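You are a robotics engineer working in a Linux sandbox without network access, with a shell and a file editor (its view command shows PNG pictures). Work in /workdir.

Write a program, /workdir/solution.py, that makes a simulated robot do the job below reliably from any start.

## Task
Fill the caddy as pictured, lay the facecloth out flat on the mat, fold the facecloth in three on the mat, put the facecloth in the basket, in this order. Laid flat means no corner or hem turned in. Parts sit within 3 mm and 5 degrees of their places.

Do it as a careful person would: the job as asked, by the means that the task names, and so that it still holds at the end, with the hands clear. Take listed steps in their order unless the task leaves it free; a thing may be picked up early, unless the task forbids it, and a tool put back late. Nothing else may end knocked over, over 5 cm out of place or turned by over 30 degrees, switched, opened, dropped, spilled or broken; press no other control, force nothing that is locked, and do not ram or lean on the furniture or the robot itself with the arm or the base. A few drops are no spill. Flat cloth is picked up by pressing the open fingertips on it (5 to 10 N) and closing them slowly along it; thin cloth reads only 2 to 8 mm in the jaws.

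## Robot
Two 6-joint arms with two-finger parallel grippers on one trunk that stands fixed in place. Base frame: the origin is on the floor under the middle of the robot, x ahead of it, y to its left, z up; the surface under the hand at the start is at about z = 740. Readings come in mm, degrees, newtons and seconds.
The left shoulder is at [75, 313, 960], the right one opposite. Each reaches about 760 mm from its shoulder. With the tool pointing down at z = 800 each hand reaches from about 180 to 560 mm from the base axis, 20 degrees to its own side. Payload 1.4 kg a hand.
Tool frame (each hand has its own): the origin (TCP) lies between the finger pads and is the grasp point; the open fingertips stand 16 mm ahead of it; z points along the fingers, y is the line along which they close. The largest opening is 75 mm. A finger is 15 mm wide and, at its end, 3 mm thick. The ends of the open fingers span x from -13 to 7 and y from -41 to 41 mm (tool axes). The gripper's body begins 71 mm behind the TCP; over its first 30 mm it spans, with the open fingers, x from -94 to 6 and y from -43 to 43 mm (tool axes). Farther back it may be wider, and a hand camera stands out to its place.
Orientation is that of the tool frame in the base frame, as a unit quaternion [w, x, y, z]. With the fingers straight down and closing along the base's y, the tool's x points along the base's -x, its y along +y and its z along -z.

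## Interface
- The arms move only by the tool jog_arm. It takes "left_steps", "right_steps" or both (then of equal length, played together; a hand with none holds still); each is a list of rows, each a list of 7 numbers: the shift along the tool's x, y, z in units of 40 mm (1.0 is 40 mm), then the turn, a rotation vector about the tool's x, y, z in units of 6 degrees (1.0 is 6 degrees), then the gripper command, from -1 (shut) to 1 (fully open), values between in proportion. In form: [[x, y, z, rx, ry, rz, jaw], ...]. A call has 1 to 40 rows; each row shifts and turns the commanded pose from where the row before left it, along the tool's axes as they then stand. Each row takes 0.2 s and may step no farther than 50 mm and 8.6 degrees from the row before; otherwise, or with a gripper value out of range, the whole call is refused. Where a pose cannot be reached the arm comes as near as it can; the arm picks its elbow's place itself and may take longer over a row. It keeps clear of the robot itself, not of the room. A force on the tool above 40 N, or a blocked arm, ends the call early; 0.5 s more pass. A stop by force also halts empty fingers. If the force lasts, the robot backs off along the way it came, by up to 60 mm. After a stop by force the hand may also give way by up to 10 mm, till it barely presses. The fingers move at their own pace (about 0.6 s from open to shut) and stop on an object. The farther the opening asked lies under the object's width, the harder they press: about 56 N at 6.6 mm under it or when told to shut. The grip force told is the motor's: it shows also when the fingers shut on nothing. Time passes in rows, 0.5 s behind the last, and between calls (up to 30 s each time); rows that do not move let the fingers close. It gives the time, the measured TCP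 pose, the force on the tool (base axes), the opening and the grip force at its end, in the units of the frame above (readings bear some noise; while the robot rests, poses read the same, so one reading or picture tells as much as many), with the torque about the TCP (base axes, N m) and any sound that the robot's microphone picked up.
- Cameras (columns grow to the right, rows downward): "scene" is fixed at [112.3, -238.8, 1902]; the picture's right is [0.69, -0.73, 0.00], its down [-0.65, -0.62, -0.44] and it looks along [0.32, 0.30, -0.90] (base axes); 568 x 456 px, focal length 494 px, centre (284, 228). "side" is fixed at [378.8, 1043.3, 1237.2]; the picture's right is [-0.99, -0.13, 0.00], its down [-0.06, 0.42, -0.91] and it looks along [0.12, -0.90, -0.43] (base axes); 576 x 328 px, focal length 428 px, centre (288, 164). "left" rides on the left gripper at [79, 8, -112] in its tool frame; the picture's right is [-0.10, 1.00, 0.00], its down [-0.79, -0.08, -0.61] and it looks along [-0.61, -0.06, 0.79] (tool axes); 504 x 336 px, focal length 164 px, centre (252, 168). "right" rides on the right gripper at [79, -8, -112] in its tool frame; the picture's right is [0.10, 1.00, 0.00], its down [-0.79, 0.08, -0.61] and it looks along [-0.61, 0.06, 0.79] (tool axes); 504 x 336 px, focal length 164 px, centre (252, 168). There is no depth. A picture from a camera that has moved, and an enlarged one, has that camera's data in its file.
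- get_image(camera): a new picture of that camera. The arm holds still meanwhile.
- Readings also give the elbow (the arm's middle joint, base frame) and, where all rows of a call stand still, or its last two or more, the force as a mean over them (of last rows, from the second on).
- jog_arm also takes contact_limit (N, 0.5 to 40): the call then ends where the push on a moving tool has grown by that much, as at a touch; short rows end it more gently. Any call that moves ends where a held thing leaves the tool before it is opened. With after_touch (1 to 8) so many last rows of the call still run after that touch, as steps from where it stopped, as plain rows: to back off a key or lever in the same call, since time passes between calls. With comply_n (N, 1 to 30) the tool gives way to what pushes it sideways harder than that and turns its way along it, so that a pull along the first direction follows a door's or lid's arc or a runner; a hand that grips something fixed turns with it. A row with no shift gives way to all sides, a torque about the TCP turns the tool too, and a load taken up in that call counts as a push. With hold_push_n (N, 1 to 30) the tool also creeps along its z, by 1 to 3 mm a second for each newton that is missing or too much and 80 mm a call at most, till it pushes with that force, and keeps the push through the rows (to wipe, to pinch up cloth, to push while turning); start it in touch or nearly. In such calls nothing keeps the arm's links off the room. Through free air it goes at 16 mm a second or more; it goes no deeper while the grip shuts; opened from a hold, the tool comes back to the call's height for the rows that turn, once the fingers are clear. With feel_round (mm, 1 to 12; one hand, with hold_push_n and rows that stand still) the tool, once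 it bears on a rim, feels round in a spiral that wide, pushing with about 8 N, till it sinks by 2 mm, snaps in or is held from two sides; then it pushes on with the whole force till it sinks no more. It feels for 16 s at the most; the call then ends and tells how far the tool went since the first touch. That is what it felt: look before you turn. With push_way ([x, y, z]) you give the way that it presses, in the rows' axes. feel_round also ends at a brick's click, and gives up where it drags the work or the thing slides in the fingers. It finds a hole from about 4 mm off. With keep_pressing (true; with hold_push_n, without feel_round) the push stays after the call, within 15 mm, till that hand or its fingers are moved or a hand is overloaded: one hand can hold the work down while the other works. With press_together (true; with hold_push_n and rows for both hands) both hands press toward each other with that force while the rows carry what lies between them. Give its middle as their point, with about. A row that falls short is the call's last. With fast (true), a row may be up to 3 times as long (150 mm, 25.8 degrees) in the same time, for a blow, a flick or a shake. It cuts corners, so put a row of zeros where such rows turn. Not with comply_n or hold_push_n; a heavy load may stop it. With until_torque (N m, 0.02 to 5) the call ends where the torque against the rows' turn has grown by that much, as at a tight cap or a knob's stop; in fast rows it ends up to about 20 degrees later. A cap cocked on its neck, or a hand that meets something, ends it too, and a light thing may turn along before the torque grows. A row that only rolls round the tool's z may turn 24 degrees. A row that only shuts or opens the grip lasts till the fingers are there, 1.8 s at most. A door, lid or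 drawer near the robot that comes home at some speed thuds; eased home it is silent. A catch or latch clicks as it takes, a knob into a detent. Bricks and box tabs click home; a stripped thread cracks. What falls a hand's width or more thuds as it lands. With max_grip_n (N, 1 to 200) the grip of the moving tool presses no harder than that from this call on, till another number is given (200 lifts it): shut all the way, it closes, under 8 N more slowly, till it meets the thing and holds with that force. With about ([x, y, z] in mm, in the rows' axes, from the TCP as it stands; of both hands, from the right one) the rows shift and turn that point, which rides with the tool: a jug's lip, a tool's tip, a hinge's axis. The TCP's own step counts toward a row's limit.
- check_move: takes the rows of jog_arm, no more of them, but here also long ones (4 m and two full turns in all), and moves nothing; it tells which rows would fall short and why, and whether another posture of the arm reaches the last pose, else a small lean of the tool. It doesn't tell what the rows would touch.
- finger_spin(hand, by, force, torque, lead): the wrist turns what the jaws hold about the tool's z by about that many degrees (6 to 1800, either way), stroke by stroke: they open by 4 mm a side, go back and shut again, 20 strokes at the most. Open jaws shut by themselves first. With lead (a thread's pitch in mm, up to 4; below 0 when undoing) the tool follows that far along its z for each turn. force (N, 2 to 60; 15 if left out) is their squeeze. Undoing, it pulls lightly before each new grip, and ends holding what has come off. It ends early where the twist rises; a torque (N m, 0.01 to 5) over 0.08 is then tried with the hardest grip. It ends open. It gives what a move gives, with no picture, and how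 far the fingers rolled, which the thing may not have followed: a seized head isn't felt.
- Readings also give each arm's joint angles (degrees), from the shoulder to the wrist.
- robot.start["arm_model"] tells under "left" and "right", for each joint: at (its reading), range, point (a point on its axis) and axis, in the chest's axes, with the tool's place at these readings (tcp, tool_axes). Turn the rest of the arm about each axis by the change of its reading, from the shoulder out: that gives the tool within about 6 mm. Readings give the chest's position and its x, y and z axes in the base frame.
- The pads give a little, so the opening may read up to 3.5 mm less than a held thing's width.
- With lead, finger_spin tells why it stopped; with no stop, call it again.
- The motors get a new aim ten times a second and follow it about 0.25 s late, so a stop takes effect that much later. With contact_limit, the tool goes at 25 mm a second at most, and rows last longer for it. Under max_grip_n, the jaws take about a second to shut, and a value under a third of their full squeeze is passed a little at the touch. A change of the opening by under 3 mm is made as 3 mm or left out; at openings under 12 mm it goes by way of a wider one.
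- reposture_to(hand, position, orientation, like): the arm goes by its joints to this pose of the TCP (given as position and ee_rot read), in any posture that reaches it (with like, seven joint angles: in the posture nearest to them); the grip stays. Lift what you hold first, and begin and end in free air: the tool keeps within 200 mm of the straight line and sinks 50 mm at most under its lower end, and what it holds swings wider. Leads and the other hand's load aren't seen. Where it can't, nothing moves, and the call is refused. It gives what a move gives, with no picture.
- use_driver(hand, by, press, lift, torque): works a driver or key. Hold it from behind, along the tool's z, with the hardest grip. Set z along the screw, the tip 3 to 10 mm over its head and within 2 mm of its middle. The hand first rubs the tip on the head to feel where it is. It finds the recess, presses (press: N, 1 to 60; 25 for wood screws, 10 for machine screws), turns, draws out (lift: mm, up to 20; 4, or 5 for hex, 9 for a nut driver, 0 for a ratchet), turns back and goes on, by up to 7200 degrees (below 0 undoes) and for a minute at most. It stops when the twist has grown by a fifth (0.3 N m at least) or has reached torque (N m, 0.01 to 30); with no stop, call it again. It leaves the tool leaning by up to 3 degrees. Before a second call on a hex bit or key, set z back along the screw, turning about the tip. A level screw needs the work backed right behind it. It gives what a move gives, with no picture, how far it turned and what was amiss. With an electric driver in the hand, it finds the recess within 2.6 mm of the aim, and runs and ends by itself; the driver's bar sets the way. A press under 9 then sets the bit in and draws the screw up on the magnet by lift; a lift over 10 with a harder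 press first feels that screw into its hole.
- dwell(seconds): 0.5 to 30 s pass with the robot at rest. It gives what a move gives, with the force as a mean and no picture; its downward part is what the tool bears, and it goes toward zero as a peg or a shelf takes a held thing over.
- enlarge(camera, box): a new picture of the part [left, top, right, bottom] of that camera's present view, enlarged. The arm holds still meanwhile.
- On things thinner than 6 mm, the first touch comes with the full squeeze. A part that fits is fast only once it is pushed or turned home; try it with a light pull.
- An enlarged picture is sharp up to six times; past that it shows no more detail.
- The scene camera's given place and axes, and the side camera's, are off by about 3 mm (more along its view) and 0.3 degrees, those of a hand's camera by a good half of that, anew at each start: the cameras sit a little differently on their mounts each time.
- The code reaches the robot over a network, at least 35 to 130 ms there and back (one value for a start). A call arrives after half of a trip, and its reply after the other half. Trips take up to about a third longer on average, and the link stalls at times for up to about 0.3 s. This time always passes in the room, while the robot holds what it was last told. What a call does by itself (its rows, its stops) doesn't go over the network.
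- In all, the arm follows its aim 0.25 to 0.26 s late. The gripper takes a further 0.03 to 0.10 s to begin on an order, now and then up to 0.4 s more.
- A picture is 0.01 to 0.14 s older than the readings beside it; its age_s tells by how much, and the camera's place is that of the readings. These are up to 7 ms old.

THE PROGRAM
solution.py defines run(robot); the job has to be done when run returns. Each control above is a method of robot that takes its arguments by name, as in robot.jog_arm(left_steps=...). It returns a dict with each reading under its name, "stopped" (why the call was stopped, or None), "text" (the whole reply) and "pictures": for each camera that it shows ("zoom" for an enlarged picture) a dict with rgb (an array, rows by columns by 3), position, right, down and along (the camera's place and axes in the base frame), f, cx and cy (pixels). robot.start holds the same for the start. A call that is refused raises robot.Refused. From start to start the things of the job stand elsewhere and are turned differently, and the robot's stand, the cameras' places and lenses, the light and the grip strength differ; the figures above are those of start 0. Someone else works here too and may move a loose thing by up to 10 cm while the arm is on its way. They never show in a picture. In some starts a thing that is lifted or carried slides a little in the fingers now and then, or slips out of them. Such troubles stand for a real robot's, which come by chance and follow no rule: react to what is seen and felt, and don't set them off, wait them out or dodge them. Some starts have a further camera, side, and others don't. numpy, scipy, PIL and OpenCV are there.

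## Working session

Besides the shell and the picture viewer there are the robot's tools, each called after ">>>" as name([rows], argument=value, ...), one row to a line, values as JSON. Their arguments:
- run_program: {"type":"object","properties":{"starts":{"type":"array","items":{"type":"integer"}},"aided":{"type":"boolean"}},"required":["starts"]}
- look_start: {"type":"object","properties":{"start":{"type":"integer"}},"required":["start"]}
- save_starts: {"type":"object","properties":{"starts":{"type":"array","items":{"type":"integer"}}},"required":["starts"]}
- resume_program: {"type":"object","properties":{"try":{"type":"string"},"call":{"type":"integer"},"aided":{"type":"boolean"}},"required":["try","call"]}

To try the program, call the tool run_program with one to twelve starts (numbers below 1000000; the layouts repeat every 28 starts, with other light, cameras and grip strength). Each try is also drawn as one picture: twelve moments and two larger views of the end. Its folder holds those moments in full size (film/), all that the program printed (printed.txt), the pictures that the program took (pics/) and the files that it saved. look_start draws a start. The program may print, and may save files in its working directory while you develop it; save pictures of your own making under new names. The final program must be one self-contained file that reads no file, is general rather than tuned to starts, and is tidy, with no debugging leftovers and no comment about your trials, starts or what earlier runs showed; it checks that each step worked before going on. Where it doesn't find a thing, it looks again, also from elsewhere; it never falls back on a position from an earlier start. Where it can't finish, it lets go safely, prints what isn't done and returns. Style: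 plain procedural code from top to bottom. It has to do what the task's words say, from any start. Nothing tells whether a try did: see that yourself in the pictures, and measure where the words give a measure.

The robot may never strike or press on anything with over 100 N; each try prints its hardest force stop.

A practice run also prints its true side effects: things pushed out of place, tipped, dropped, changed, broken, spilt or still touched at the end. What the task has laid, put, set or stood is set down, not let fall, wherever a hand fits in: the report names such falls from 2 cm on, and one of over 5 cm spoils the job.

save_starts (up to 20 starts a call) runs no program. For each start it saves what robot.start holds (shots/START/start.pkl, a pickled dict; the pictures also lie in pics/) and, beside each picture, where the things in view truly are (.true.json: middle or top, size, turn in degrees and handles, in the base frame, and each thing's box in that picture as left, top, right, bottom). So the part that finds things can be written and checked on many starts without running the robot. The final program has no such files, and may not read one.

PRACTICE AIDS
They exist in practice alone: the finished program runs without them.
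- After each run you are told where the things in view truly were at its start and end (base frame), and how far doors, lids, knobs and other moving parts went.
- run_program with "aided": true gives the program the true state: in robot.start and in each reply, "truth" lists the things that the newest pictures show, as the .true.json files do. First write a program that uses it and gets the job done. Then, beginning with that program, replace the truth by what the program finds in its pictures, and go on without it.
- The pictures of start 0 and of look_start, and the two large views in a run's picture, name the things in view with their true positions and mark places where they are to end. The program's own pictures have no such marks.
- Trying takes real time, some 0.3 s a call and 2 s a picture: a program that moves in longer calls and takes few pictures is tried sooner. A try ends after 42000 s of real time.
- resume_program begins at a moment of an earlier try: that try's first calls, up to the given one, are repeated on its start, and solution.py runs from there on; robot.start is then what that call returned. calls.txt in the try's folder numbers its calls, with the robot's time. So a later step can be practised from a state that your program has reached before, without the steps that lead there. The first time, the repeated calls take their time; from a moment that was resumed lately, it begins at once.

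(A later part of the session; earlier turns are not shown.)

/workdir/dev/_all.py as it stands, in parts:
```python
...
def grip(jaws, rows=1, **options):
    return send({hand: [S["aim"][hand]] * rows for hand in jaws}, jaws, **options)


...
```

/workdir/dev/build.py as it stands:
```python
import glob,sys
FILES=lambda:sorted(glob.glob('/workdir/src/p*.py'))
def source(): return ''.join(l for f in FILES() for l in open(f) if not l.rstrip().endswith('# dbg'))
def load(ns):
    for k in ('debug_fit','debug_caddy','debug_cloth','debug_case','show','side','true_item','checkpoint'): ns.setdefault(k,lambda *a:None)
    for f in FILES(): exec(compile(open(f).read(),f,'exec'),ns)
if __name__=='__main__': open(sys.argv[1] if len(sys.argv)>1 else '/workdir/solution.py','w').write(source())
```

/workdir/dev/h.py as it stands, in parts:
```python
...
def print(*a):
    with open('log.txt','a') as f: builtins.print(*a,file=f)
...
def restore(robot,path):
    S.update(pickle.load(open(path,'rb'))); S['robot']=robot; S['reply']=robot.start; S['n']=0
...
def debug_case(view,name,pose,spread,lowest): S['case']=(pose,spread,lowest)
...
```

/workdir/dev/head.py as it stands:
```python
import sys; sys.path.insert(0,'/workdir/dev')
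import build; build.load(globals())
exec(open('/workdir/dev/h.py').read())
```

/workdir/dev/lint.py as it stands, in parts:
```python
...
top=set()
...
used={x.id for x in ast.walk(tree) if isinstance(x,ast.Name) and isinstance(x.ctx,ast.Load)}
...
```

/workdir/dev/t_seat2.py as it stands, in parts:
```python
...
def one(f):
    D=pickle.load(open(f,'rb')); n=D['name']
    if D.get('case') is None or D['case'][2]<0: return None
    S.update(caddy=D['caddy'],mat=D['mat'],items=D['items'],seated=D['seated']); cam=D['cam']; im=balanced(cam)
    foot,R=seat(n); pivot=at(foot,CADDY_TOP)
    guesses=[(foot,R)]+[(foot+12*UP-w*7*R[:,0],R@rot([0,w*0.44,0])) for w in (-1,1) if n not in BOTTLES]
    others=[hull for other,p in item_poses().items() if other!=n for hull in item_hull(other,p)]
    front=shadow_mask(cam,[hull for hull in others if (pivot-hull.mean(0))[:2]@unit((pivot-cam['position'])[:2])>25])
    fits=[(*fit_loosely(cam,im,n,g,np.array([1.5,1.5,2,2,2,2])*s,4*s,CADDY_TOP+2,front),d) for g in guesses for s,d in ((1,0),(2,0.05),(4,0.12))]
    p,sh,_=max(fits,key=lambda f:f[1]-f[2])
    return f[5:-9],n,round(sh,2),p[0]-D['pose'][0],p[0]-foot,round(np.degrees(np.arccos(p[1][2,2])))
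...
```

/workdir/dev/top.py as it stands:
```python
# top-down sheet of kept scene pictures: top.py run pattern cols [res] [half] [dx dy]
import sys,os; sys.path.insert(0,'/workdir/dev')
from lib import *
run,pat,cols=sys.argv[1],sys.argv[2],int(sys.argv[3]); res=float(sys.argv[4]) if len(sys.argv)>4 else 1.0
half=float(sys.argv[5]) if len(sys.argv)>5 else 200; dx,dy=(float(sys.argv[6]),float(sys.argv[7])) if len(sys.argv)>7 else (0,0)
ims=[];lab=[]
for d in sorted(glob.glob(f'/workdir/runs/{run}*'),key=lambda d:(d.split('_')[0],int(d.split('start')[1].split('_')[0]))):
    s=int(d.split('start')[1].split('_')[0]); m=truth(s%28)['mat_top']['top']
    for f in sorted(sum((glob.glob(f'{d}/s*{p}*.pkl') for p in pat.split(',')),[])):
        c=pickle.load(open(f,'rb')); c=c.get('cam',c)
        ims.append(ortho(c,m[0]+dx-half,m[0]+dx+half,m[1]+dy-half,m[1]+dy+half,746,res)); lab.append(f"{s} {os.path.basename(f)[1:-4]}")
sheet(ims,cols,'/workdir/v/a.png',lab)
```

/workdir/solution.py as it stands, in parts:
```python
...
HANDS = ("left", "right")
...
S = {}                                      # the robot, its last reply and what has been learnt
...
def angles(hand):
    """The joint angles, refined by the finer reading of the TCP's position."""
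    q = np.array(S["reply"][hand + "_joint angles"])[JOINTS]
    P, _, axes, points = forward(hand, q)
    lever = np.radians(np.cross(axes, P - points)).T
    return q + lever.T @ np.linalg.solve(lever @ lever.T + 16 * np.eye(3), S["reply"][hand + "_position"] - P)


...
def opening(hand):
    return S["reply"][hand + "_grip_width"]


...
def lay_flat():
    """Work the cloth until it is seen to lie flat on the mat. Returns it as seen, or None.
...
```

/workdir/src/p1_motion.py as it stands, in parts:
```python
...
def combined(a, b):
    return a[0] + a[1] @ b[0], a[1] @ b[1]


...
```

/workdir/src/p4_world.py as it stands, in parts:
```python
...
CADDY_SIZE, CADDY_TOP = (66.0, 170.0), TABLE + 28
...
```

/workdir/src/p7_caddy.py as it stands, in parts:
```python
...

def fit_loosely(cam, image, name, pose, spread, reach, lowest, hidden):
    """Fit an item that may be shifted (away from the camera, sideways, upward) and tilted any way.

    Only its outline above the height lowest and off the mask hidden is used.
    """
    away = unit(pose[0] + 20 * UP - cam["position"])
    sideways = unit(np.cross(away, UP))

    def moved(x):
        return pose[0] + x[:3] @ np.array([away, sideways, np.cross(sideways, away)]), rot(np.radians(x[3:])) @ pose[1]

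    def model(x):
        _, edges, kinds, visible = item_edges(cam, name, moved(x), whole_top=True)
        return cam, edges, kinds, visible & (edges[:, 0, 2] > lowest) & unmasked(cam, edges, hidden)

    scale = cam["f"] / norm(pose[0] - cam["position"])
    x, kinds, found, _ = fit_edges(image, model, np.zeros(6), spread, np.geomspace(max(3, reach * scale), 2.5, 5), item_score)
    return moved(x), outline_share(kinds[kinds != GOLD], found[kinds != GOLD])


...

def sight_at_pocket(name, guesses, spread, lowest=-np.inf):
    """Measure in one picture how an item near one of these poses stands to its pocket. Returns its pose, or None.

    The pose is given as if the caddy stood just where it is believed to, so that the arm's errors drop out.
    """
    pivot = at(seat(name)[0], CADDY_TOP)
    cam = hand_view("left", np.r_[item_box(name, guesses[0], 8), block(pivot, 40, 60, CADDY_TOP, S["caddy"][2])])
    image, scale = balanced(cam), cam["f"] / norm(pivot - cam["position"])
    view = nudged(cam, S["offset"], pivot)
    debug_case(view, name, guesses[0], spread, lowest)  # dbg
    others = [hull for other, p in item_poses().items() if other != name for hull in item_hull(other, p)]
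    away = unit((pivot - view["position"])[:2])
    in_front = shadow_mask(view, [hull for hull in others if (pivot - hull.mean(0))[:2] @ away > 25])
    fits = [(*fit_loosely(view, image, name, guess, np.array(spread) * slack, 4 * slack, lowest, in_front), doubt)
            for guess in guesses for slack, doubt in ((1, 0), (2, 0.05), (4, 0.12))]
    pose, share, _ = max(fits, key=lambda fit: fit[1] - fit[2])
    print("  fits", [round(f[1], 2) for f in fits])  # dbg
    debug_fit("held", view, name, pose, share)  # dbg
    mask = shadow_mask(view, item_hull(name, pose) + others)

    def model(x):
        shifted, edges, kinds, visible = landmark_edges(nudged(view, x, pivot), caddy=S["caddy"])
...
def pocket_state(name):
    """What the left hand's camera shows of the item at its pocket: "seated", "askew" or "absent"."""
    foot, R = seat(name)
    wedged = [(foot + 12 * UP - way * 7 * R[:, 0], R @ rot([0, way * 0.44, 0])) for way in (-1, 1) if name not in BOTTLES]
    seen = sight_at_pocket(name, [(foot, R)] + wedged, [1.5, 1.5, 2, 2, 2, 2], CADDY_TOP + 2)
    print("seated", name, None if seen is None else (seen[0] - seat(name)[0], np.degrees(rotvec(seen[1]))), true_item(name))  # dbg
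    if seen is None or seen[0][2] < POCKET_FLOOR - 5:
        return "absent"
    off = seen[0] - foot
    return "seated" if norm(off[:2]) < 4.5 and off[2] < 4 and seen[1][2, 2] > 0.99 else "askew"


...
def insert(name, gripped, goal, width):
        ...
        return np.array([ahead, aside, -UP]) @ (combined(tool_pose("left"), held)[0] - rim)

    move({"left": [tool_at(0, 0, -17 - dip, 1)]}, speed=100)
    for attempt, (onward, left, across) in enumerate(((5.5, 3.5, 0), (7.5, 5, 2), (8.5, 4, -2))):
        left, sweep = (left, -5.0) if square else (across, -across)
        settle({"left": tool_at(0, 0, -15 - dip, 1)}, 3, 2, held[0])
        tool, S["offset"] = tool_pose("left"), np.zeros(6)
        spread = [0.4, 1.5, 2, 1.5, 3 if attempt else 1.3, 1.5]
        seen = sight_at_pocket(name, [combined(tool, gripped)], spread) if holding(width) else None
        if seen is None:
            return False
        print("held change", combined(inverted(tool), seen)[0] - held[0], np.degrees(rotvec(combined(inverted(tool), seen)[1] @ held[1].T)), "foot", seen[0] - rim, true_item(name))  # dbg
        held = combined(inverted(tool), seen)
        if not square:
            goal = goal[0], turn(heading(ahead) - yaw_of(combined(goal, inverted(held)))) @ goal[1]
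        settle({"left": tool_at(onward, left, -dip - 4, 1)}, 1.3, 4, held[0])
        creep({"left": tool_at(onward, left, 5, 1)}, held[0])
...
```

```bash
cd /workdir && python3 - <<'E'
def sub(p,a,b):
    s=open(p).read(); assert a in s,(p,a); open(p,'w').write(s.replace(a,b))
p='src/p7_caddy.py'
sub(p,'def fit_loosely(cam, image, name, pose, spread, reach, lowest, hidden):','def fit_loosely(cam, image, name, pose, spread, reach, in_hand, hidden):')
sub(p,'    Only its outline above the height lowest and off the mask hidden is used.','    What the mask hidden covers is left out and, unless the item is in the hand, what lies below the caddy\'s top.')
sub(p,'moved(x), whole_top=True)','moved(x), whole_top=in_hand)')
sub(p,'visible & (edges[:, 0, 2] > lowest) & unmasked','visible & (in_hand | (edges[:, 0, 2] > CADDY_TOP + 2)) & unmasked')
sub(p,'def sight_at_pocket(name, guesses, spread, lowest=-np.inf):','def sight_at_pocket(name, guesses, spread, in_hand):')
sub(p,'debug_case(view, name, guesses[0], spread, lowest)','debug_case(view, name, guesses[0], spread, -np.inf if in_hand else CADDY_TOP + 2)')
sub(p,'4 * slack, lowest, in_front)','4 * slack, in_hand, in_front)')
sub(p,'[1.5, 1.5, 2, 2, 2, 2], CADDY_TOP + 2)','[1.5, 1.5, 2, 2, 2, 2], in_hand=False)')
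sub(p,'[combined(tool, gripped)], spread) if','[combined(tool, gripped)], spread, in_hand=True) if')
sub('dev/t_seat2.py','4*s,CADDY_TOP+2,front','4*s,False,front')
E
OMP_NUM_THREADS=1 python3 dev/t_seat2.py; python3 dev/lint.py; grep -n "^seated soap" runs/020_start143/log.txt runs/023_start151/log.txt | cut -c1-170
```

```text
shampoo 36 [0.42, 0.5, 0.76]
lotion 36 [0.46, 0.64, 0.8]
soap 39 [0.83, 0.94, 0.98]
dental kit 36 [0.87, 0.92, 0.98]
020_start141/s13 lotion 0.46 [-0.2  0.1  0.2] [ 0.4  0.7 -0.5] 1
020_start145/s07 shampoo 0.46 [-0.  -0.5 -0. ] [-0.2 -0.6 -0.3] 0
022_start120/s03 soap 0.94 [-0.1 -0.   0.2] [-7.5 -0.2 11.3] 28
023_start157/s34 soap 0.87 [-0.1  0.   0.1] [ 6.6 -0.1 11.7] 26
023_start157/s37 soap 0.83 [ 0.1 -0.  -0.1] [ 7.2 -0.3 12.5] 26
026_start173/s08 shampoo 0.42 [ 0.1  0.  -0. ] [0.7 0.4 0. ] 1
unused globals ['run']
1992 lines; longest 129
runs/020_start143/log.txt:108:seated soap (array([-0.3, -1.1, -0.8]), array([-0.4, -0.1,  0.1])) TRUE [ -1.  -1. -22.] tilt 0 yaw 90.0
runs/023_start151/log.txt:95:seated soap (array([ 0.2, -0.7, -1.4]), array([ 0.2,  1.1, -0.6])) TRUE [ -1.  -1. -22.] tilt 0 yaw 90.0
```

```bash
cd /workdir && sed -n 294,304p runs/025_start1001/calls.txt | tr '\n' ';'; echo; grep -A9 "^LOOK 30" runs/026_start192/log.txt | cut -c1-200; cat dev/head.py > solution.py; cat >> solution.py <<'E'
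TRIES=8
def run(robot):
    restore(robot,'/workdir/runs/026_start1001/ck_caddy.pkl')
    S['reply']=robot.dwell(seconds=0.5)
    for h in HANDS: S['aim'][h]=angles(h); S['jaw'][h]=float(opening(h))
    print('RESULT',lay_flat() is not None)
E
```

```text
294 487.8 s jog_arm;295 488.7 s jog_arm;296 492.8 s jog_arm;297 492.9 s get_image;298 493.2 s enlarge;299 500.1 s jog_arm;300 502.0 s jog_arm;301 503.8 s jog_arm;302 508.7 s jog_arm;303 508.8 s get_image;304 509.1 s enlarge;
LOOK 30 376 0.996 ([[744, -88, 752], [484, -203, 743], [369, 59, 743], [629, 175, 748]], 1.0, 752.0)
flat? 0.996 [(283, 1), (285, 6), (285, 7), (285, 3)] [(86, 3), (90, 2), (97, 3), (92, 3)] 36 24
hem [633.4 172.2] 287 -66 [0.02, 0.0] 0.11
hem [373.6  56.1] 285 24 [0.0, 0.0] 0.77
hem [600.4 159. ] 251 -66 [1.5, 0.0] 2.11
ACTION spread 107 0.0 0.6 [(-65, 30, 0), (-69, 0, 0)]
shut left 394.1 P [618.6 143.2 766.9] lag [0.37, 0.94, -0.72, 2.54, 1.55, -0.16] F [4.75, 0.3, 5.92] w 3.8 35.7 
shut right 394.1 P [414.7  63.8 763.5] lag [-0.36, 0.79, 0.18, 1.47, 0.63, -0.36] F [-4.19, -3.06, 5.71] w 0.0 32.5 
pinched [3.8, 0.0]
LOOK 31 411 0.979 ([[743, -76, 752], [485, -200, 743], [378, 67, 747], [632, 178, 747]], 0.99, 754.0)
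```

>>> resume_program(try="025_start1001", call=296, aided=true)

```text
start 1001: the program ran to its end; ended at 861 s after 180 calls; force stops 0; side effects: none; picture: runs/027_start1001/film.png
truly, at the start (base frame, mm): orange shampoo bottle middle [563.0, 303.0, 778.0], turned -69.0 degrees; white lotion bottle middle [472.0, 338.0, 778.0], turned 28.0 degrees; pink soap pack middle [559.0, 196.0, 764.0], turned 88.0 degrees; blue dental kit middle [506.0, 265.0, 782.0], turned -107.0 degrees; facecloth middle [484.0, -419.0, 762.0], its own corners [[494.0, -416.0, 742.0], [512.0, -515.0, 743.0], [514.0, -548.0, 743.0], [403.0, -308.0, 743.0]], 30% lying open; mat top [570.0, -40.0, 744.0], turned -90.0 degrees; basket top [703.0, -433.0, 744.0], turned -94.0 degrees
truly, at the end (base frame, mm): orange shampoo bottle middle [648.0, 322.0, 784.0], turned -100.0 degrees; white lotion bottle middle [648.0, 280.0, 784.0], turned 28.0 degrees; pink soap pack middle [648.0, 240.0, 770.0], turned 91.0 degrees; blue dental kit middle [649.0, 199.0, 788.0], turned -90.0 degrees; facecloth middle [508.0, 21.0, 752.0], its own corners [[486.0, -143.0, 747.0], [630.0, 100.0, 749.0], [572.0, 103.0, 752.0], [521.0, -111.0, 763.0]], 49% lying open; mat top [570.0, -40.0, 744.0], turned -90.0 degrees; basket top [703.0, -433.0, 744.0], turned -94.0 degrees
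```

```bash
cd /workdir && cp dev/final_v2.py solution.py; grep -vE "^stroked|^shut|^flat" runs/027_start1001/log.txt | cut -c1-420 | head -60; python3 dev/top.py 027 cloth 5 1.7 230; ls runs/027_start1001/pics | wc -l
```

```text
LOOK 1 494 0.691 ([[412, -72, 747], [569, 61, 747], [610, 78, 747], [661, -100, 755]], 0.71, 766.0)
hem [499.2 176.7] 270 -27 [0.3, 1.06] 2.13
hem [499.2 176.7] 251 -28 [0.3, 1.5] 2.98
hem [488.6 161.9] 251 -26 [1.5, 1.06] 4.48
ACTION spread 100 28.0 0.6 [(-23, 0, 0), (-37, 0, 0)]
pinched [4.6, 3.8]
LOOK 2 542 0.683 ([[538, -196, 751], [506, -13, 747], [508, 41, 747], [693, -29, 755]], 0.69, 771.0)
hem [581.  49.] 251 -75 [1.5, 0.6] 4.49
hem [383.6  -5.4] 235 25 [0.6, 1.3] 4.95
hem [383.6  -5.4] 251 28 [0.6, 1.5] 4.98
ACTION spread 94 -28.0 0.6 [(-68, 21, 35), (-64, 0, 0)]
STOPPED 559.4 stopped in row 8 (left hand): the arm was blocked (arm near the other arm); the commanded pose is now the measured one 8 {'left': (array([551.3,  27. , 767.6]), array([ 27.6,  70.4,  42.5,  48.8,  75.4, -40.7]), [-2.8, -0.4, 0.8], [[27.0, 74.0, 38.0, 52.0, 76.0, -41.0], [28.0, 72.0, 41.0, 50.0, 76.0, -41.0], [28.0, 71.0, 44.0, 49.0, 76.0, -41.0]]), 'right': (array([413.9,   0.6, 772.5]), array([34.5, 50
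REPOSTURE REFUSED right [413.9   0.6 802.5] it found no way there; nothing moved
pinched [3.8, 8.4]
LOOK 3 589 0.599 ([[647, -151, 747], [510, -2, 747], [503, 42, 747], [607, 118, 753]], 0.61, 787.0)
hem [395.7 -37.3] 284 67 [0.51, 0.18] 1.2
hem [421.  -55.9] 251 69 [1.5, 0.18] 2.67
hem [395.7 -37.3] 251 64 [0.51, 1.5] 3.26
ACTION spread 100 -28.0 0.6 [(63, 0, 0), (77, 39, -10)]
pinched [3.0, 3.4]
LOOK 4 639 0.594 ([[369, -59, 743], [602, 69, 748], [604, 79, 747], [648, -99, 753]], 0.61, 775.0)
ACTION drag right [540.2 127.5] [554.3  67.5] 5 77 42
pinched [8.7]
LOOK 5 676 0.333 ([[462, -116, 750], [586, -38, 747], [568, -39, 775], [561, -142, 751]], 0.34, 794.0)
hem [561.9  80.4] 283 -20 [0.99, 0.94] 4.16
hem [531.7  71.9] 251 -14 [1.5, 0.94] 4.78
hem [561.9  80.4] 237 -28 [0.99, 1.3] 5.03
ACTION drag right [554.9  48.1] [554.3  67.5] 5 78 36
pinched [9.9]
LOOK 6 718 0.291 ([[500, -159, 751], [614, -31, 749], [536, -21, 779], [562, -98, 747]], 0.3, 794.0)
hem [563.4  99.4] 246 -29 [1.14, 0.9] 4.05
hem [568.2  98. ] 251 -30 [1.5, 0.9] 4.42
hem [563.4  99.4] 251 -28 [1.14, 1.5] 4.86
ACTION spread 85 -28.0 0.6 [(-41, 18, 0), (-19, 0, 0)]
pinched [6.5, 4.2]
LOOK 7 766 0.473 ([[488, -137, 747], [616, 115, 749], [526, 51, 751], [511, -104, 763]], 0.49, 781.0)
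hem [473.5 153.5] 239 -23 [1.3, 0.53] 3.97
hem [484.5 157.6] 251 -25 [1.5, 0.53] 4.01
hem [430.9  47. ] 251 18 [1.5, 0.07] 4.17
ACTION spread 84 -28.0 0.6 [(-18, 0, 0), (-20, 0, 0)]
pinched [9.5, 3.8]
LOOK 8 812 0.479 ([[480, -129, 747], [645, 102, 749], [543, 77, 752], [520, -100, 763]], 0.49, 781.0)
hem [448.5  68.2] 251 10 [1.5, 0.49] 4.91
hem [517.6 158.5] 251 -33 [1.5, 0.6] 5.05
ACTION spread 94 -28.0 0.6 [(-55, 0, 0), (-26, 0, 0)]
pinched [7.6, 6.5]
LOOK 9 860 0.477 ([[486, -143, 747], [630, 100, 749], [572, 103, 752], [521, -111, 763]], 0.49, 780.0)
RESULT False
36
```

View /workdir/v/a.png

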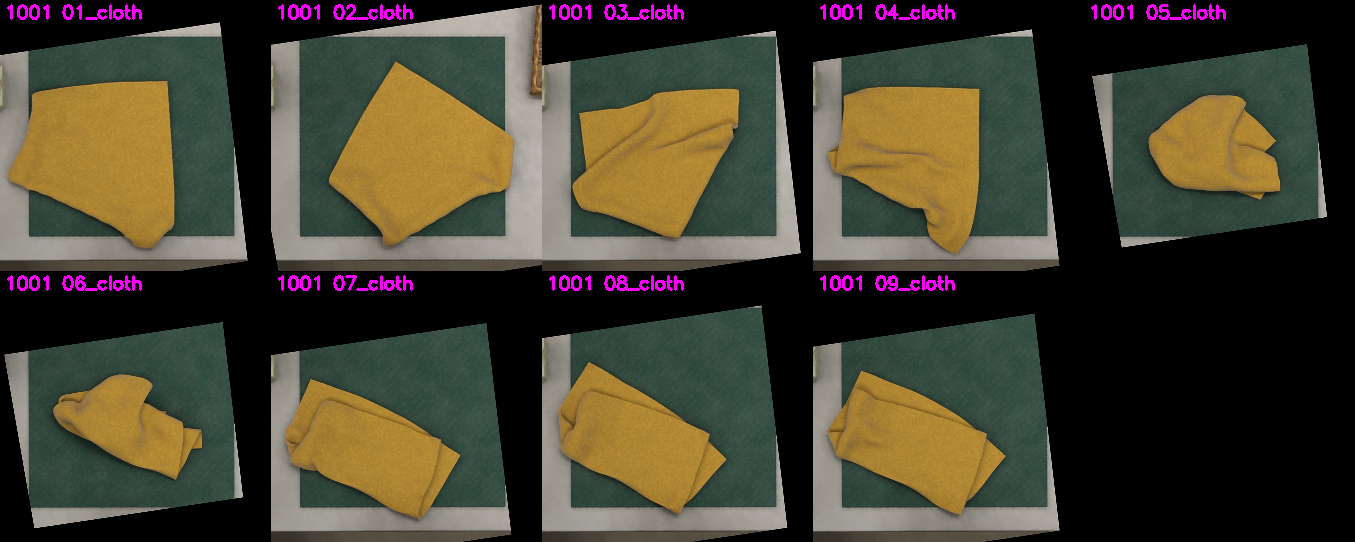

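```bash
cd /workdir
python3 - <<'E'
import glob,re,numpy as np
rows=[]
for f in sorted(glob.glob('runs/01[789]_*/log.txt')+glob.glob('runs/02[067]_*/log.txt')):
    L=open(f).read().split('\n'); cur=None
    for l in L:
        if l.startswith('LOOK'):
            try: sh=float(l.split()[3])
            except: continue
            if cur and cur.get('act') and cur.get('hem'): rows.append((min(cur['hem'][2]),max(cur['hem'][2]),cur['hem'][0],cur['hem'][1],cur['sh'],sh,cur['act'],cur.get('w'),f[5:-8]))
            cur={'sh':sh}
        elif l.startswith('hem') and cur is not None and 'hem' not in cur:
            m=re.match(r'hem \[.*?\] (\d+) (-?\d+) \[(.*?)\]',l)
            if m: cur['hem']=(int(m.group(1)),int(m.group(2)),[float(x) for x in m.group(3).split(',')])
        elif l.startswith('ACTION spread') and cur is not None: cur['act']=l.split()[3]
        elif l.startswith('pinched') and cur is not None: cur['w']=l[8:]
rows=[r for r in rows if r[4]<0.9 and r[7]]
for lo,hi in ((0,.1),(.1,.2),(.2,.3),(.3,.45),(.45,.7),(.7,2)):
    R=[r for r in rows if lo<=r[0]<hi]
    print(lo,hi,len(R),' '.join(f"{r[4]*100:.0f}>{r[5]*100:.0f}" for r in sorted(R,key=lambda r:r[4])))
w=[(max(eval(r[7])),r[5]) for r in rows]
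for lo,hi in ((0,4),(4,4.6),(4.6,6),(6,20)): x=[b for a,b in w if lo<=a<hi]; print('w',lo,hi,len(x),np.round(np.mean(x),2))
E
```

```text
0 0.1 41 39>87 40>95 41>92 41>86 41>88 42>89 42>97 42>56 43>94 43>94 44>55 44>97 44>90 45>89 46>94 46>90 46>94 46>96 47>93 47>79 48>88 49>74 49>89 51>96 58>98 63>97 67>97 74>94 78>81 81>100 86>86 86>98 86>96 87>98 87>96 88>86 88>98 88>97 89>98 89>99 89>99
0.1 0.2 5 56>90 60>59 84>78 86>99 87>100
0.2 0.3 2 69>68 87>88
0.3 0.45 4 68>71 69>68 71>67 72>69
0.45 0.7 11 35>68 37>98 39>87 47>48 48>48 55>84 68>72 68>60 68>68 68>69 71>73
0.7 2 8 29>47 30>94 33>63 34>86 35>87 69>68 79>87 86>97
w 0 4 13 0.93
w 4 4.6 20 0.92
w 4.6 6 22 0.84
w 6 20 16 0.68
```

```bash
cd /workdir && ls && ls runs | tail -30 && cmp solution.py dev/final_v2.py; wc -l src/*.py; cat dev/head.py; cat dev/h.py
```

```text
dev
pics
runs
shots
solution.py
src
start0
v
023_start157
024_start158
024_start159
024_start160
024_start161
024_start162
024_start163
024_start179
024_start182
025_start1000
025_start1001
025_start1002
025_start1003
025_start1004
025_start1005
025_start1006
025_start1007
025_start1008
025_start1009
025_start1010
025_start1011
026_start1001
026_start173
026_start187
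026_start189
026_start192
026_start197
026_start217
026_start245
027_start1001
  140 src/p1_motion.py
  233 src/p2_moves.py
  148 src/p3_vision.py
  247 src/p4_world.py
  180 src/p5_items.py
  164 src/p6_plan.py
  341 src/p7_caddy.py
  165 src/p8_see_cloth.py
  375 src/p9_cloth.py
   45 src/pz_run.py
 2038 total
import sys; sys.path.insert(0,'/workdir/dev')
import build; build.load(globals())
exec(open('/workdir/dev/h.py').read())
# dev helpers, exec'd into the namespace of the program parts
import os, time, builtins, pickle
from PIL import Image
np.set_printoptions(precision=1,suppress=True,linewidth=200)
START=int(os.getcwd().split('start')[-1].split('_')[0]) if 'start' in os.getcwd() else -1
T0=time.time()
def print(*a):
    with open('log.txt','a') as f: builtins.print(*a,file=f)
def tr(name,r=None):
    for t in (r or S['reply']).get('truth',[]):
        if name in t['name']: return t
def show(h,tag=''):
    r=S['reply']; P,R=tool_pose(h)
    print(tag,h,r['clock'],'P',P,'lag',np.round(S['aim'][h]-angles(h),2).tolist(),'F',r.get(h+'_mean force',r[h+'_wrist_force']),'w',r[h+'_grip_width'],r[h+'_grip_force'],r['stopped'] or '')
def keep(tag,cam):
    S['n']=S.get('n',0)+1
    Image.fromarray(cam['rgb']).save(f"s{S['n']:02d}_{tag}.png")
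    pickle.dump(cam,open(f"s{S['n']:02d}_{tag}.pkl",'wb'))
def snap(tag,p,rad,cams=('side',)):
    for cam in cams:
        if cam in HANDS: r=S['robot'].get_image(camera=cam); z=r['pictures'][cam]
        else:
            if 'cams' not in S: S['cams']=dict(S['robot'].start.get('pictures',{}))
            if cam not in S['cams']: S['cams'][cam]=S['robot'].get_image(camera=cam)['pictures'][cam]
            c=S['cams'][cam]; u=project(c,p); k=c['f']*rad/norm(np.array(p)-c['position'])
            H,W=c['rgb'].shape[:2]
            r=S['robot'].enlarge(camera=cam,box=[int(max(0,u[0]-k)),int(max(0,u[1]-k*H/W)),int(min(W,u[0]+k)),int(min(H,u[1]+k*H/W))]); z=r['pictures']['zoom']
        keep(tag,z)
    t=tr('facecloth',r)
    if t: print(tag,np.array(t['own_corners']).astype(int).tolist(),t['lies_open'],t['top_z'])
    return t
def checkpoint(name):
    r=S['robot'].dwell(seconds=0.5); 
    pickle.dump({k:v for k,v in S.items() if k not in('robot','reply')},open(f'ck_{name}.pkl','wb')); print('CHECKPOINT',name,r['clock'])
def restore(robot,path):
    S.update(pickle.load(open(path,'rb'))); S['robot']=robot; S['reply']=robot.start; S['n']=0
def _draw(cam,edges,vis,col,im):
    for p in project(cam,edges[vis,0]):
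        if 0<=p[0]<im.shape[1] and 0<=p[1]<im.shape[0]: im[int(p[1]),int(p[0])]=col
def debug_fit(tag,cam,name,pose,share):
    print(tag,S.get('n',0)+1,name,None if pose is None else (pose[0],np.degrees(rotvec(pose[1]))),round(share,2))
    S['n']=S.get('n',0)+1; im=cam['rgb'].copy()
    if pose is not None:
        _,e,_,v=item_edges(cam,name,pose); _draw(cam,e,v,(0,255,0),im)
    S['dbg']=(f"s{S['n']:02d}_{tag}.png",im); Image.fromarray(im).save(S['dbg'][0])
    pickle.dump(dict(cam=cam,name=name,pose=pose,tool=tool_pose('left'),caddy=S['caddy'],mat=S['mat'],items=dict(S['items']),seated=list(S['seated']),case=S.pop('case',None)),open(f"s{S['n']:02d}_{tag}.pkl",'wb'))
def debug_caddy(m,x,found):
    print('caddy fit',np.round(x,2).tolist(),found.sum(),len(found))
    _draw(m[0],m[1],m[3],(255,0,255),S['dbg'][1]); Image.fromarray(S['dbg'][1]).save(S['dbg'][0])
def debug_cloth(cam,cloth):
    keep('cloth',cam)
    t=tr('facecloth',S['robot'].dwell(seconds=0.5)) if 'truth' in S['start'] else None
    print('LOOK',S['n'],round(S['reply']['clock']),cloth and round(cloth['area']/CLOTH**2,3),t and (np.array(t['own_corners']).astype(int).tolist(),t['lies_open'],t['top_z']))
def side(tag,p=None,rad=220):
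    cams=('side',) if 'side' in S['start']['pictures'] else ('scene',)
    snap(tag,at(S['mat'],780) if p is None else p,rad,cams)

def debug_case(view,name,pose,spread,lowest): S['case']=(pose,spread,lowest)
TN={'shampoo':'shampoo','lotion':'lotion','soap':'soap','dental kit':'dental'}
def true_item(name):
    """true foot minus the middle of the pocket's rim, and tilt"""
    c=tr('onyx caddy')
    if c: S['tc']=c
    t=tr(TN[name])
    if t is None or 'tc' not in S: return ''
    c=S['tc']; p=at(c['centre'],768)+turn(c['yaw']+90)[:,1]*POCKETS[name][0]
    return f"TRUE {np.array(t['centre'])-UP*ITEMS[name][1][2]/2-p} tilt {t.get('tilt')} yaw {t['yaw']}"
TRIES,ROUNDS=14,1
```

```bash
cd /workdir && cat src/p9_cloth.py
```

```text
# ---------------------------------------------------------------- handling cloth

PINCH = 40.0                            # opening of the fingers before a pinch
GATHER = PINCH / 2 - 3                  # how far each finger travels in a pinch
SIDE_INSET, HEM_INSET = 26, 17          # where a corner is pinched
CLOTH_GRIP = 40.0


def fingertip_pose(p, yaw, pitch):
    """The tool pose whose lowest fingertip edges are at p."""
    R = attitude(yaw, pitch)
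    return p - R @ vec(np.clip(pitch - 3, -13, 7), 0, 16), R


def reach_for(hand, p, yaw, least=0, most=80, lifts=(0,), room=3.0):
    """The steepest pose that puts the fingertips at p, heading as near to yaw as may be, or None.

    Near the table the hand may lean less far, or its camera would touch.
    """
    swivel = wrap(yaw - heading(from_shoulder(hand, p)))
    for pitch in range(least, int(min(most, 43 + 0.4 * (p[2] - MAT_TOP))) + 1, 3):
        for keep in (1.0, 0.75) if pitch < 24 else (1.0, 0.75, 0.5, 0.25, 0.0):
            pose = fingertip_pose(p, yaw - (1 - keep) * swivel, pitch)
            if reachable(hand, [raised(pose, lift) for lift in lifts], room):
                return pose
    return None


def hand_body(hand, pose):
    return hand_points(PINCH) * [1, SIDE[hand], 1] @ pose[1].T + pose[0]


def hands_apart(poses):
    """The least gap between the two hands and forearms at these poses."""
    bodies = []
    for hand, (P, R) in poses.items():
        joints = forward(hand, solve(hand, P, R)[0])[3]
        links = np.r_[np.linspace(joints[2], joints[3], 6), np.linspace(joints[3], P - 110 * R[:, 2], 4)]
        body = hand_body(hand, (P, R))
        bodies.append((np.r_[body, links], np.r_[np.zeros(len(body)), np.full(len(links), 45)]))
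    (a, ra), (b, rb) = bodies
    return float((np.linalg.norm(a[:, None] - b, axis=-1) - ra[:, None] - rb).min())


def clear_of_things(hand, pose):
    points = hand_body(hand, pose)
    to_rim = np.maximum(np.abs(beyond(points, S["basket"], BASKET_SIZE) + 2), points[:, 2] - BASKET_TOP)
    return gap_to_things(points) > 12 and to_rim.min() > 7


def pinch_choices(hand, p, yaw, least):
    """Poses for a pinch at p, each with a cost for its lean and for its twist from the heading yaw."""
    swivel = wrap(yaw - heading(from_shoulder(hand, p)))
    for twist in (0, 10, 20, 35, 50, 70):
        for pitch in range(least, 44, 3):
            pose = fingertip_pose(at(p, CLOTH_TOP - 1), yaw - np.sign(swivel) * twist, pitch)
            if reachable(hand, [pose, raised(pose, 50)], 3) and clear_of_things(hand, pose):
                yield twist + 0.8 * pitch, pose
                break


def pinch_poses(wishes, least=0):
    """Poses for a pinch at (place, yaw) with each hand, clear of each other and of everything else, or None."""
    choices = product(*(islice(pinch_choices(hand, p, yaw, int(least)), 3) for hand, (p, yaw) in wishes.items()))
    for choice in sorted(choices, key=lambda choice: sum(cost for cost, _ in choice)):
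        poses = {hand: pose for hand, (_, pose) in zip(wishes, choice)}
        if len(poses) == 1 or hands_apart(poses) > 40:
            return poses
    return None


def shift_hands(shifts, rows, jaws=None, **options):
    """Shift the aims of the hands evenly over so many rows, while the fingers ease to their new opening."""
    tracks = {}
    for hand, shift in shifts.items():
        P, R = forward(hand, S["aim"][hand])[:2]
        tracks[hand] = [inverse(hand, P + share * shift, R, S["aim"][hand])[0] for share in np.arange(1, rows + 1) / rows]
    return send(tracks, jaws, ease=True, **options)


def toward_each_other(hands, distance):
    """For two hands, shifts along their closing lines by which they approach each other."""
    if len(hands) == 1:
        return {hand: np.zeros(3) for hand in hands}
    poses = {hand: tool_pose(hand) for hand in hands}
    across = poses["left"][0] - poses["right"][0]
    return {hand: -SIDE[hand] * distance * at(R[:, 1], 0) * np.sign(R[:, 1] @ across) for hand, (_, R) in poses.items()}


def holds_cloth(hands):
    return all(opening(hand) > 1.2 for hand in hands)


def bear_down(hands, push):
    """Let the fingertips sink till they press with this force, and keep them pressing."""
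    for hand in hands:
        press(hand, push, 9)
        P, R = forward(hand, S["aim"][hand])[:2]
        S["aim"][hand] = inverse(hand, at(P, reading(hand)[0][2] - 8), R, S["aim"][hand])[0]


def lift_off(hands):
    shift_hands({hand: UP * 30 for hand in hands}, 2)
    for hand in hands:
        renew_aim(hand, S["aim"][hand])


def pinch(poses, width=PINCH, shifts=None, push=6.5):
    """Press the open fingertips on the cloth, close them slowly and lift a little. Returns whether all hold cloth."""
    rise(poses, 880)
    ways = {hand: [reach_for(hand, at(pose[0], 880), yaw_of(pose), room=1) or raised(pose, 50), raised(pose, 50)]
            for hand, pose in poses.items()}
    if (move(ways, {hand: width for hand in poses}, straight=False)
            or move({hand: [raised(pose, 14)] for hand, pose in poses.items()}, speed=120)):
        return False
    settle({hand: raised(pose, 8) for hand, pose in poses.items()}, 3, 1)
    bear_down(poses, push)
    shut = {hand: 0 for hand in poses}
    shift_hands(shifts or toward_each_other(poses, 0.8 * GATHER), int(width / 5), shut, max_grip_n=CLOTH_GRIP)
    grip(shut)
    for hand in poses: show(hand, "shut")  # dbg
    lift_off(poses)
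    print("pinched", [opening(hand) for hand in poses])  # dbg
    return holds_cloth(poses)


def poses_along(way):
    """Tool poses that take the fingertips through a list of {hand: (point, yaw)}, or None."""
    paths = {hand: [reach_for(hand, *wishes[hand], room=1.5) for wishes in way] for hand in way[0]}
    return None if any(pose is None for path in paths.values() for pose in path) else paths


def lead_cloth(way, speed=200, still=0):
    """Take the fingertips along this way. Returns whether they got there with the cloth."""
    paths = poses_along(way)
    if paths is None:
        print("UNREACHABLE", way)  # dbg
        return False
    stopped = move(paths, speed=speed, still=still)
    if stopped or not holds_cloth(paths): print("LOST CLOTH", stopped, [opening(h) for h in paths])  # dbg
    return not stopped and holds_cloth(paths)


def release(hands, width=PINCH):
    shift_hands(toward_each_other(hands, -GATHER - 4), 6, {hand: width for hand in hands})
    rise(hands, 850, speed=150)


def stroke_out(push):
    """Let go with both hands while they press and move apart, which smooths out what the fingers had gathered."""
    bear_down(HANDS, push)
    shift_hands(toward_each_other(HANDS, -36), 8, {hand: 60 for hand in HANDS})
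    for hand in HANDS: show(hand, "stroked")  # dbg
    lift_off(HANDS)
    rise(HANDS, 850, speed=150)


def lower_and_release(hands):
    """Set down whatever the hands still hold, straight below or nearby, and let go."""
    held = [hand for hand in hands if S["jaw"][hand] == 0 and holds_cloth([hand])]
    rise([hand for hand in hands if hand not in held], 880)
    spots = {}
    for hand in held:
        pose = tool_pose(hand)
        spot = at(pose[0], CLOTH_TOP + 12)
        spot[0] = np.clip(spot[0], S["mat"][0] - 130, S["mat"][0] + 90)
        while reach_for(hand, spot, yaw_of(pose)) is None and norm(from_shoulder(hand, spot)) > 400:
            spot[:2] -= 15 * unit(from_shoulder(hand, spot))
        spot[2] += 35 * (abs(beyond(spot, S["basket"], BASKET_SIZE)) < 30)
        spots[hand] = spot, yaw_of(pose)
    if spots:
        lead_cloth([spots], 150)
    for hand in hands:
        release([hand])


def hem_wishes(edge, inset):
    """Where and how the hands pinch a hem, so far from its ends. It runs from left to right, as the outline does."""
    wishes = {}
    for hand, line in zip(HANDS, (edge, edge[::-1])):
        inward = SIDE[hand] * leftward(unit(line[inset + 25] - line[inset - 15]))
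        wishes[hand] = line[inset] + HEM_INSET * inward, heading(inward)
    return wishes


# ---------------------------------------------------------------- laying the cloth flat

SLANT = 28.0                # a cloth laid this far askew offers one of its sides to the hands
TRIES = 22                  # moves allowed for getting the cloth flat


def hems_of(cloth, slant, stalls):
    """Stretches of the outline that may be hems within reach, the most promising first.

    Each comes with the heading in which it faces and the flaws of its ends. Of a cloth that was laid
    at a slant, the side that it offers is preferred to the hem just held, the more so after each stall.
    """
    corners, hems, wanted = cloth["corners"], [], slant - 90 * np.sign(slant)
    ends = [(corner, corners[(i + step) % len(corners)]) for i, corner in enumerate(corners) for step in (1, 2)]
    for corner in corners:
        onward, back = ({"index": corner["index"] + length, "flaw": 1.5} for length in (250, -250))
        ends += [(corner, onward), (back, corner)]
    for pair in ends:
        edge, flaws = edge_between(cloth, *pair), [end["flaw"] for end in pair]
        facing, chord = heading(leftward(edge[-1] - edge[0])), norm(edge[-1] - edge[0])
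        fault = (max(0, CLOTH - 15 - len(edge)) / 45 + max(0, len(edge) - CLOTH - 15) / 15 + (len(edge) - chord) / 40
                 + abs(facing - wanted) / 120 + 2 * min(flaws) + max(flaws) + 0.7 * stalls * (facing * slant > 0))
        if chord > 170 and (abs(facing) < 82 or abs(facing - wanted) < 26) and fault < 6:
            hems.append((fault, edge, facing, flaws))
    for h in sorted(hems, key=lambda hem: hem[0])[:3]: print("hem", h[1][0], len(h[1]), round(h[2]), np.round(h[3], 2).tolist(), round(h[0], 2))  # dbg
    return [hem[1:] for hem in sorted(hems, key=lambda hem: hem[0])]


def lay_out(wishes, poses, half, slant):
    """Lift the cloth by a hem till it hangs free, then lay it on the mat from the far side toward the robot.

    The hands are held 2 * half apart, and the cloth comes to lie turned by slant.
    """
    centre = S["mat"][:2] + [abs(slant) / 5 - 10, -0.6 * slant]
    twist = {hand: float(np.clip(wrap(yaw_of(poses[hand]) - wishes[hand][1]), -35, 35)) for hand in HANDS}

    def pair(ahead, z, turned, twisted=0.0):
        way = direction(turned * slant)
        return {hand: (at(centre + ahead * way + SIDE[hand] * half * leftward(way), z), turned * slant + twisted * twist[hand])
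                for hand in HANDS}

    far, near = min(190, 728 - centre[0]), HEM_INSET - CLOTH / 2
    for turned in (0.6, 0.3, 0.0):
        lift = [{hand: (at(wishes[hand][0], 810), yaw_of(poses[hand])) for hand in HANDS},
                pair(-40, 900, 0), pair(50, 1030, 0), pair(far, 1030, turned)]
        lay = [pair(far - 25, 995, turned), pair(far - 110, 915, 0.4 + 0.6 * turned), pair(far - 200, 830, 1, 0.5),
               pair(far - 270, 775, 1, 1), pair(near, 762, 1, 1), pair(near, MAT_TOP + 4, 1, 1)]
        if not slant or poses_along(lift[-1:] + lay[:2]):
            break
    print("ACTION spread", round(half), slant, turned, [(round(yaw_of(p)), round(pitch_of(p)), round(twist[h])) for h, p in poses.items()])  # dbg
    if pinch(poses) and lead_cloth(lift, still=2) and lead_cloth(lay, 170):
        stroke_out(5)
        return True
    lower_and_release(HANDS)
    return False


def drag(cloth, inset):
    """Take the cloth by a corner that sticks out and draw it across the mat, so that other corners come to light."""
    x, y = S["mat"][:2]
    way = 1 if cloth["centre"][1] < y + 60 else -1
    places = [(corner["point"] + inset * corner["inward"], heading(-corner["inward"]))
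              for corner in sorted(cloth["corners"], key=lambda corner: corner["angle"] - way * corner["point"][1])]
    for hand, (p, yaw) in product(HANDS[::-way], places + [(cloth["centre"], 0.0)]):
        straight = heading(from_shoulder(hand, p))
        swivel = wrap(yaw - straight)
        poses = pinch_poses({hand: (p, straight + (np.clip(swivel, -100, 100) if abs(swivel) < 135 else wrap(swivel + 180)))})
        if poses is not None:
            break
    else:
        return
    goal = vec(x - 15, y + way * 110)
    while reach_for(hand, at(goal, 790), 60 * way, most=30) is None and way * (goal[1] - y) > -100:
        goal[1] -= way * 10
    stages = [(at(p, 795), yaw_of(poses[hand]))]
    if way * (goal[1] - p[1]) < 180:
        stages += [(at(goal, 920), 30 * way), (vec(x - 30, y - way * 150, 1060), 30 * way)]
    stages += [(at(goal - [0, 20 * way], 790), 60 * way), (at(goal, CLOTH_TOP + 3), 60 * way)]
    print("ACTION drag", hand, p, goal, len(stages), round(yaw_of(poses[hand])), round(pitch_of(poses[hand])))  # dbg
    if pinch(poses) and lead_cloth([{hand: stage} for stage in stages], 150):
        release([hand])
    else:
        lower_and_release([hand])


def lay_flat():
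    """Work the cloth until it is seen to lie flat on the mat. Returns it as seen, or None.

    A hem with two good corners is laid straight. Otherwise the cloth is laid askew, and then taken
    by the side next to the better corner, since that side falls open.
    """
    slant, best, stalls, favour = 0.0, 0.0, 0, 0.2
    for attempt in range(TRIES + 1):
        cloth = look_at_cloth()
        if cloth is None or lies_flat(cloth):
            return cloth
        if attempt == TRIES:
            return None
        share, inset = cloth["area"] / CLOTH ** 2, SIDE_INSET + (0, -4, 3)[attempt % 3]
        best, stalls = max(best, share), 0 if share > best + 0.03 else stalls + 1
        hopeless = beyond(cloth["centre"], S["mat"], MAT_SIZE) > 0 or stalls >= (3 if share < 0.8 else 5)
        for edge, facing, flaws in [] if hopeless else hems_of(cloth, slant, stalls):
            wishes = hem_wishes(edge, inset)
            poses = pinch_poses(wishes)
            if poses is not None:
                break
        else:
            drag(cloth, inset + 11)
            slant, best = 0.0, 0.0
            continue
        whole = max(flaws) < 0.45 and len(edge) > CLOTH - 22
        repeated = stalls > 0 and slant == 0 and abs(facing) < 30
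        turning = 0.0 if (whole or share > 0.92) and not repeated else SLANT * np.sign(flaws[1] - flaws[0] + favour)
        length = CLOTH - 2 if whole else min(CLOTH - 2, len(edge) + 12)
        if lay_out(wishes, poses, length / 2 - inset - GATHER + 2, turning):
            slant, favour = turning, -favour if turning else favour


# ---------------------------------------------------------------- folding, and into the basket

# The way of the pinched hem in a fold: how far short of the far hem, and how high above the cloth.
FOLD_WAY = [(255, 22), (130, 140), (35, 70), (71, 30), (83, 10)]


def fold_in_three(cloth):
    """Carry the near hem out toward the far one and back, so that the cloth lies in three layers on its far third.

    Returns the cloth as then seen, or None unless it is an even strip on the mat.
    """
    near_left, near_right, far_right, far_left = four_corners(cloth)
    wishes = hem_wishes(edge_between(cloth, near_left, near_right), SIDE_INSET)
    across = unit(leftward(far_right["point"] - far_left["point"]))
    far_middle = (far_left["point"] + far_right["point"]) / 2
    half = norm(wishes["left"][0] - wishes["right"][0]) / 2 - GATHER + 7
    way = [{hand: (at(far_middle - short * across + SIDE[hand] * half * leftward(across), CLOTH_TOP + height), heading(across))
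            for hand in HANDS} for short, height in FOLD_WAY]
    ends = [reach_for(hand, *way[-1][hand], room=1.5) for hand in HANDS]
    poses = pinch_poses(wishes, min(24, max(24 if pose is None else pitch_of(pose) for pose in ends)))
    if poses is None:
        return None
    print("ACTION fold", [round(pitch_of(p)) for p in poses.values()], [p and round(pitch_of(p)) for p in ends])  # dbg
    if pinch(poses) and lead_cloth(way[:2], 130) and lead_cloth(way[2:], 110):
        stroke_out(3.5)
    else:
        lower_and_release(HANDS)
    cloth = look_at_cloth()
    side("folded", at(far_middle - 50 * across, 760), 170)  # dbg
    on_mat = cloth is not None and beyond(cloth["outline"], S["mat"], MAT_SIZE).max() < 8
    return cloth if on_mat and is_folded(cloth) else None


def draw_into_basket(cloth):
    """Grip all three layers at the strip's right end and draw it lengthwise over the rim into the basket."""
    centre, along, length, _ = strip_of(cloth)
    spine = cloth["outline"][np.abs(cross(along, cloth["outline"] - centre)) < 12]
    end = centre + along * ((spine - centre) @ along).min()
    width, held, yaw = 55.0, end + 46 * along, heading(along) - 90
    pose = reach_for("right", at(end + (width / 2 - 6) * along, CLOTH_TOP + 2), yaw, lifts=(0, 50))
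    if pose is None:
        return
    # The inner finger rests on the cloth and stays put, while the outer one, rolled lower, sweeps the layers to it.
    R = rot(np.radians(7) * at(-leftward(along), 0)) @ pose[1]
    pose = pose[0] + (pose[1] - R) @ TIP, R
    basket, axis = S["basket"][:2], direction(S["basket"][2] + 90)
    stop = basket - axis * (min(length, CLOTH + 5) / 2 - 36)
    last = next((z for z in range(754, 800, 4) if reach_for("right", at(stop, z), S["basket"][2], room=1.5)), 800)
    ahead = [at(basket + axis * 160, 815), at(basket, 815), at(stop + 20 * axis, max(785, last + 10))]
    way = [(at(held - 25 * along, 800), yaw)] + [(p, S["basket"][2]) for p in ahead if (held - p[:2]) @ axis > 35]
    way.append((at(stop, last), S["basket"][2]))
    print("ACTION basket", end, stop, last, round(pitch_of(pose)))  # dbg
    if pinch({"right": pose}, width, {"right": at(along, 0) * 0.45 * width}, 9) and lead_cloth([{"right": p} for p in way], 120):
        release(["right"], 45)
    else:
        lower_and_release(["right"])


def put_in_basket(cloth):
    """Returns whether the cloth is seen to lie in the basket, still folded."""
    find_basket()
    for _ in range(4):
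        draw_into_basket(cloth)
        find_basket()
        cloth = look_at_cloth()
        if cloth is None or not is_folded(cloth, 25):
            return False
        if is_in_basket(cloth):
            return True
    return False
```

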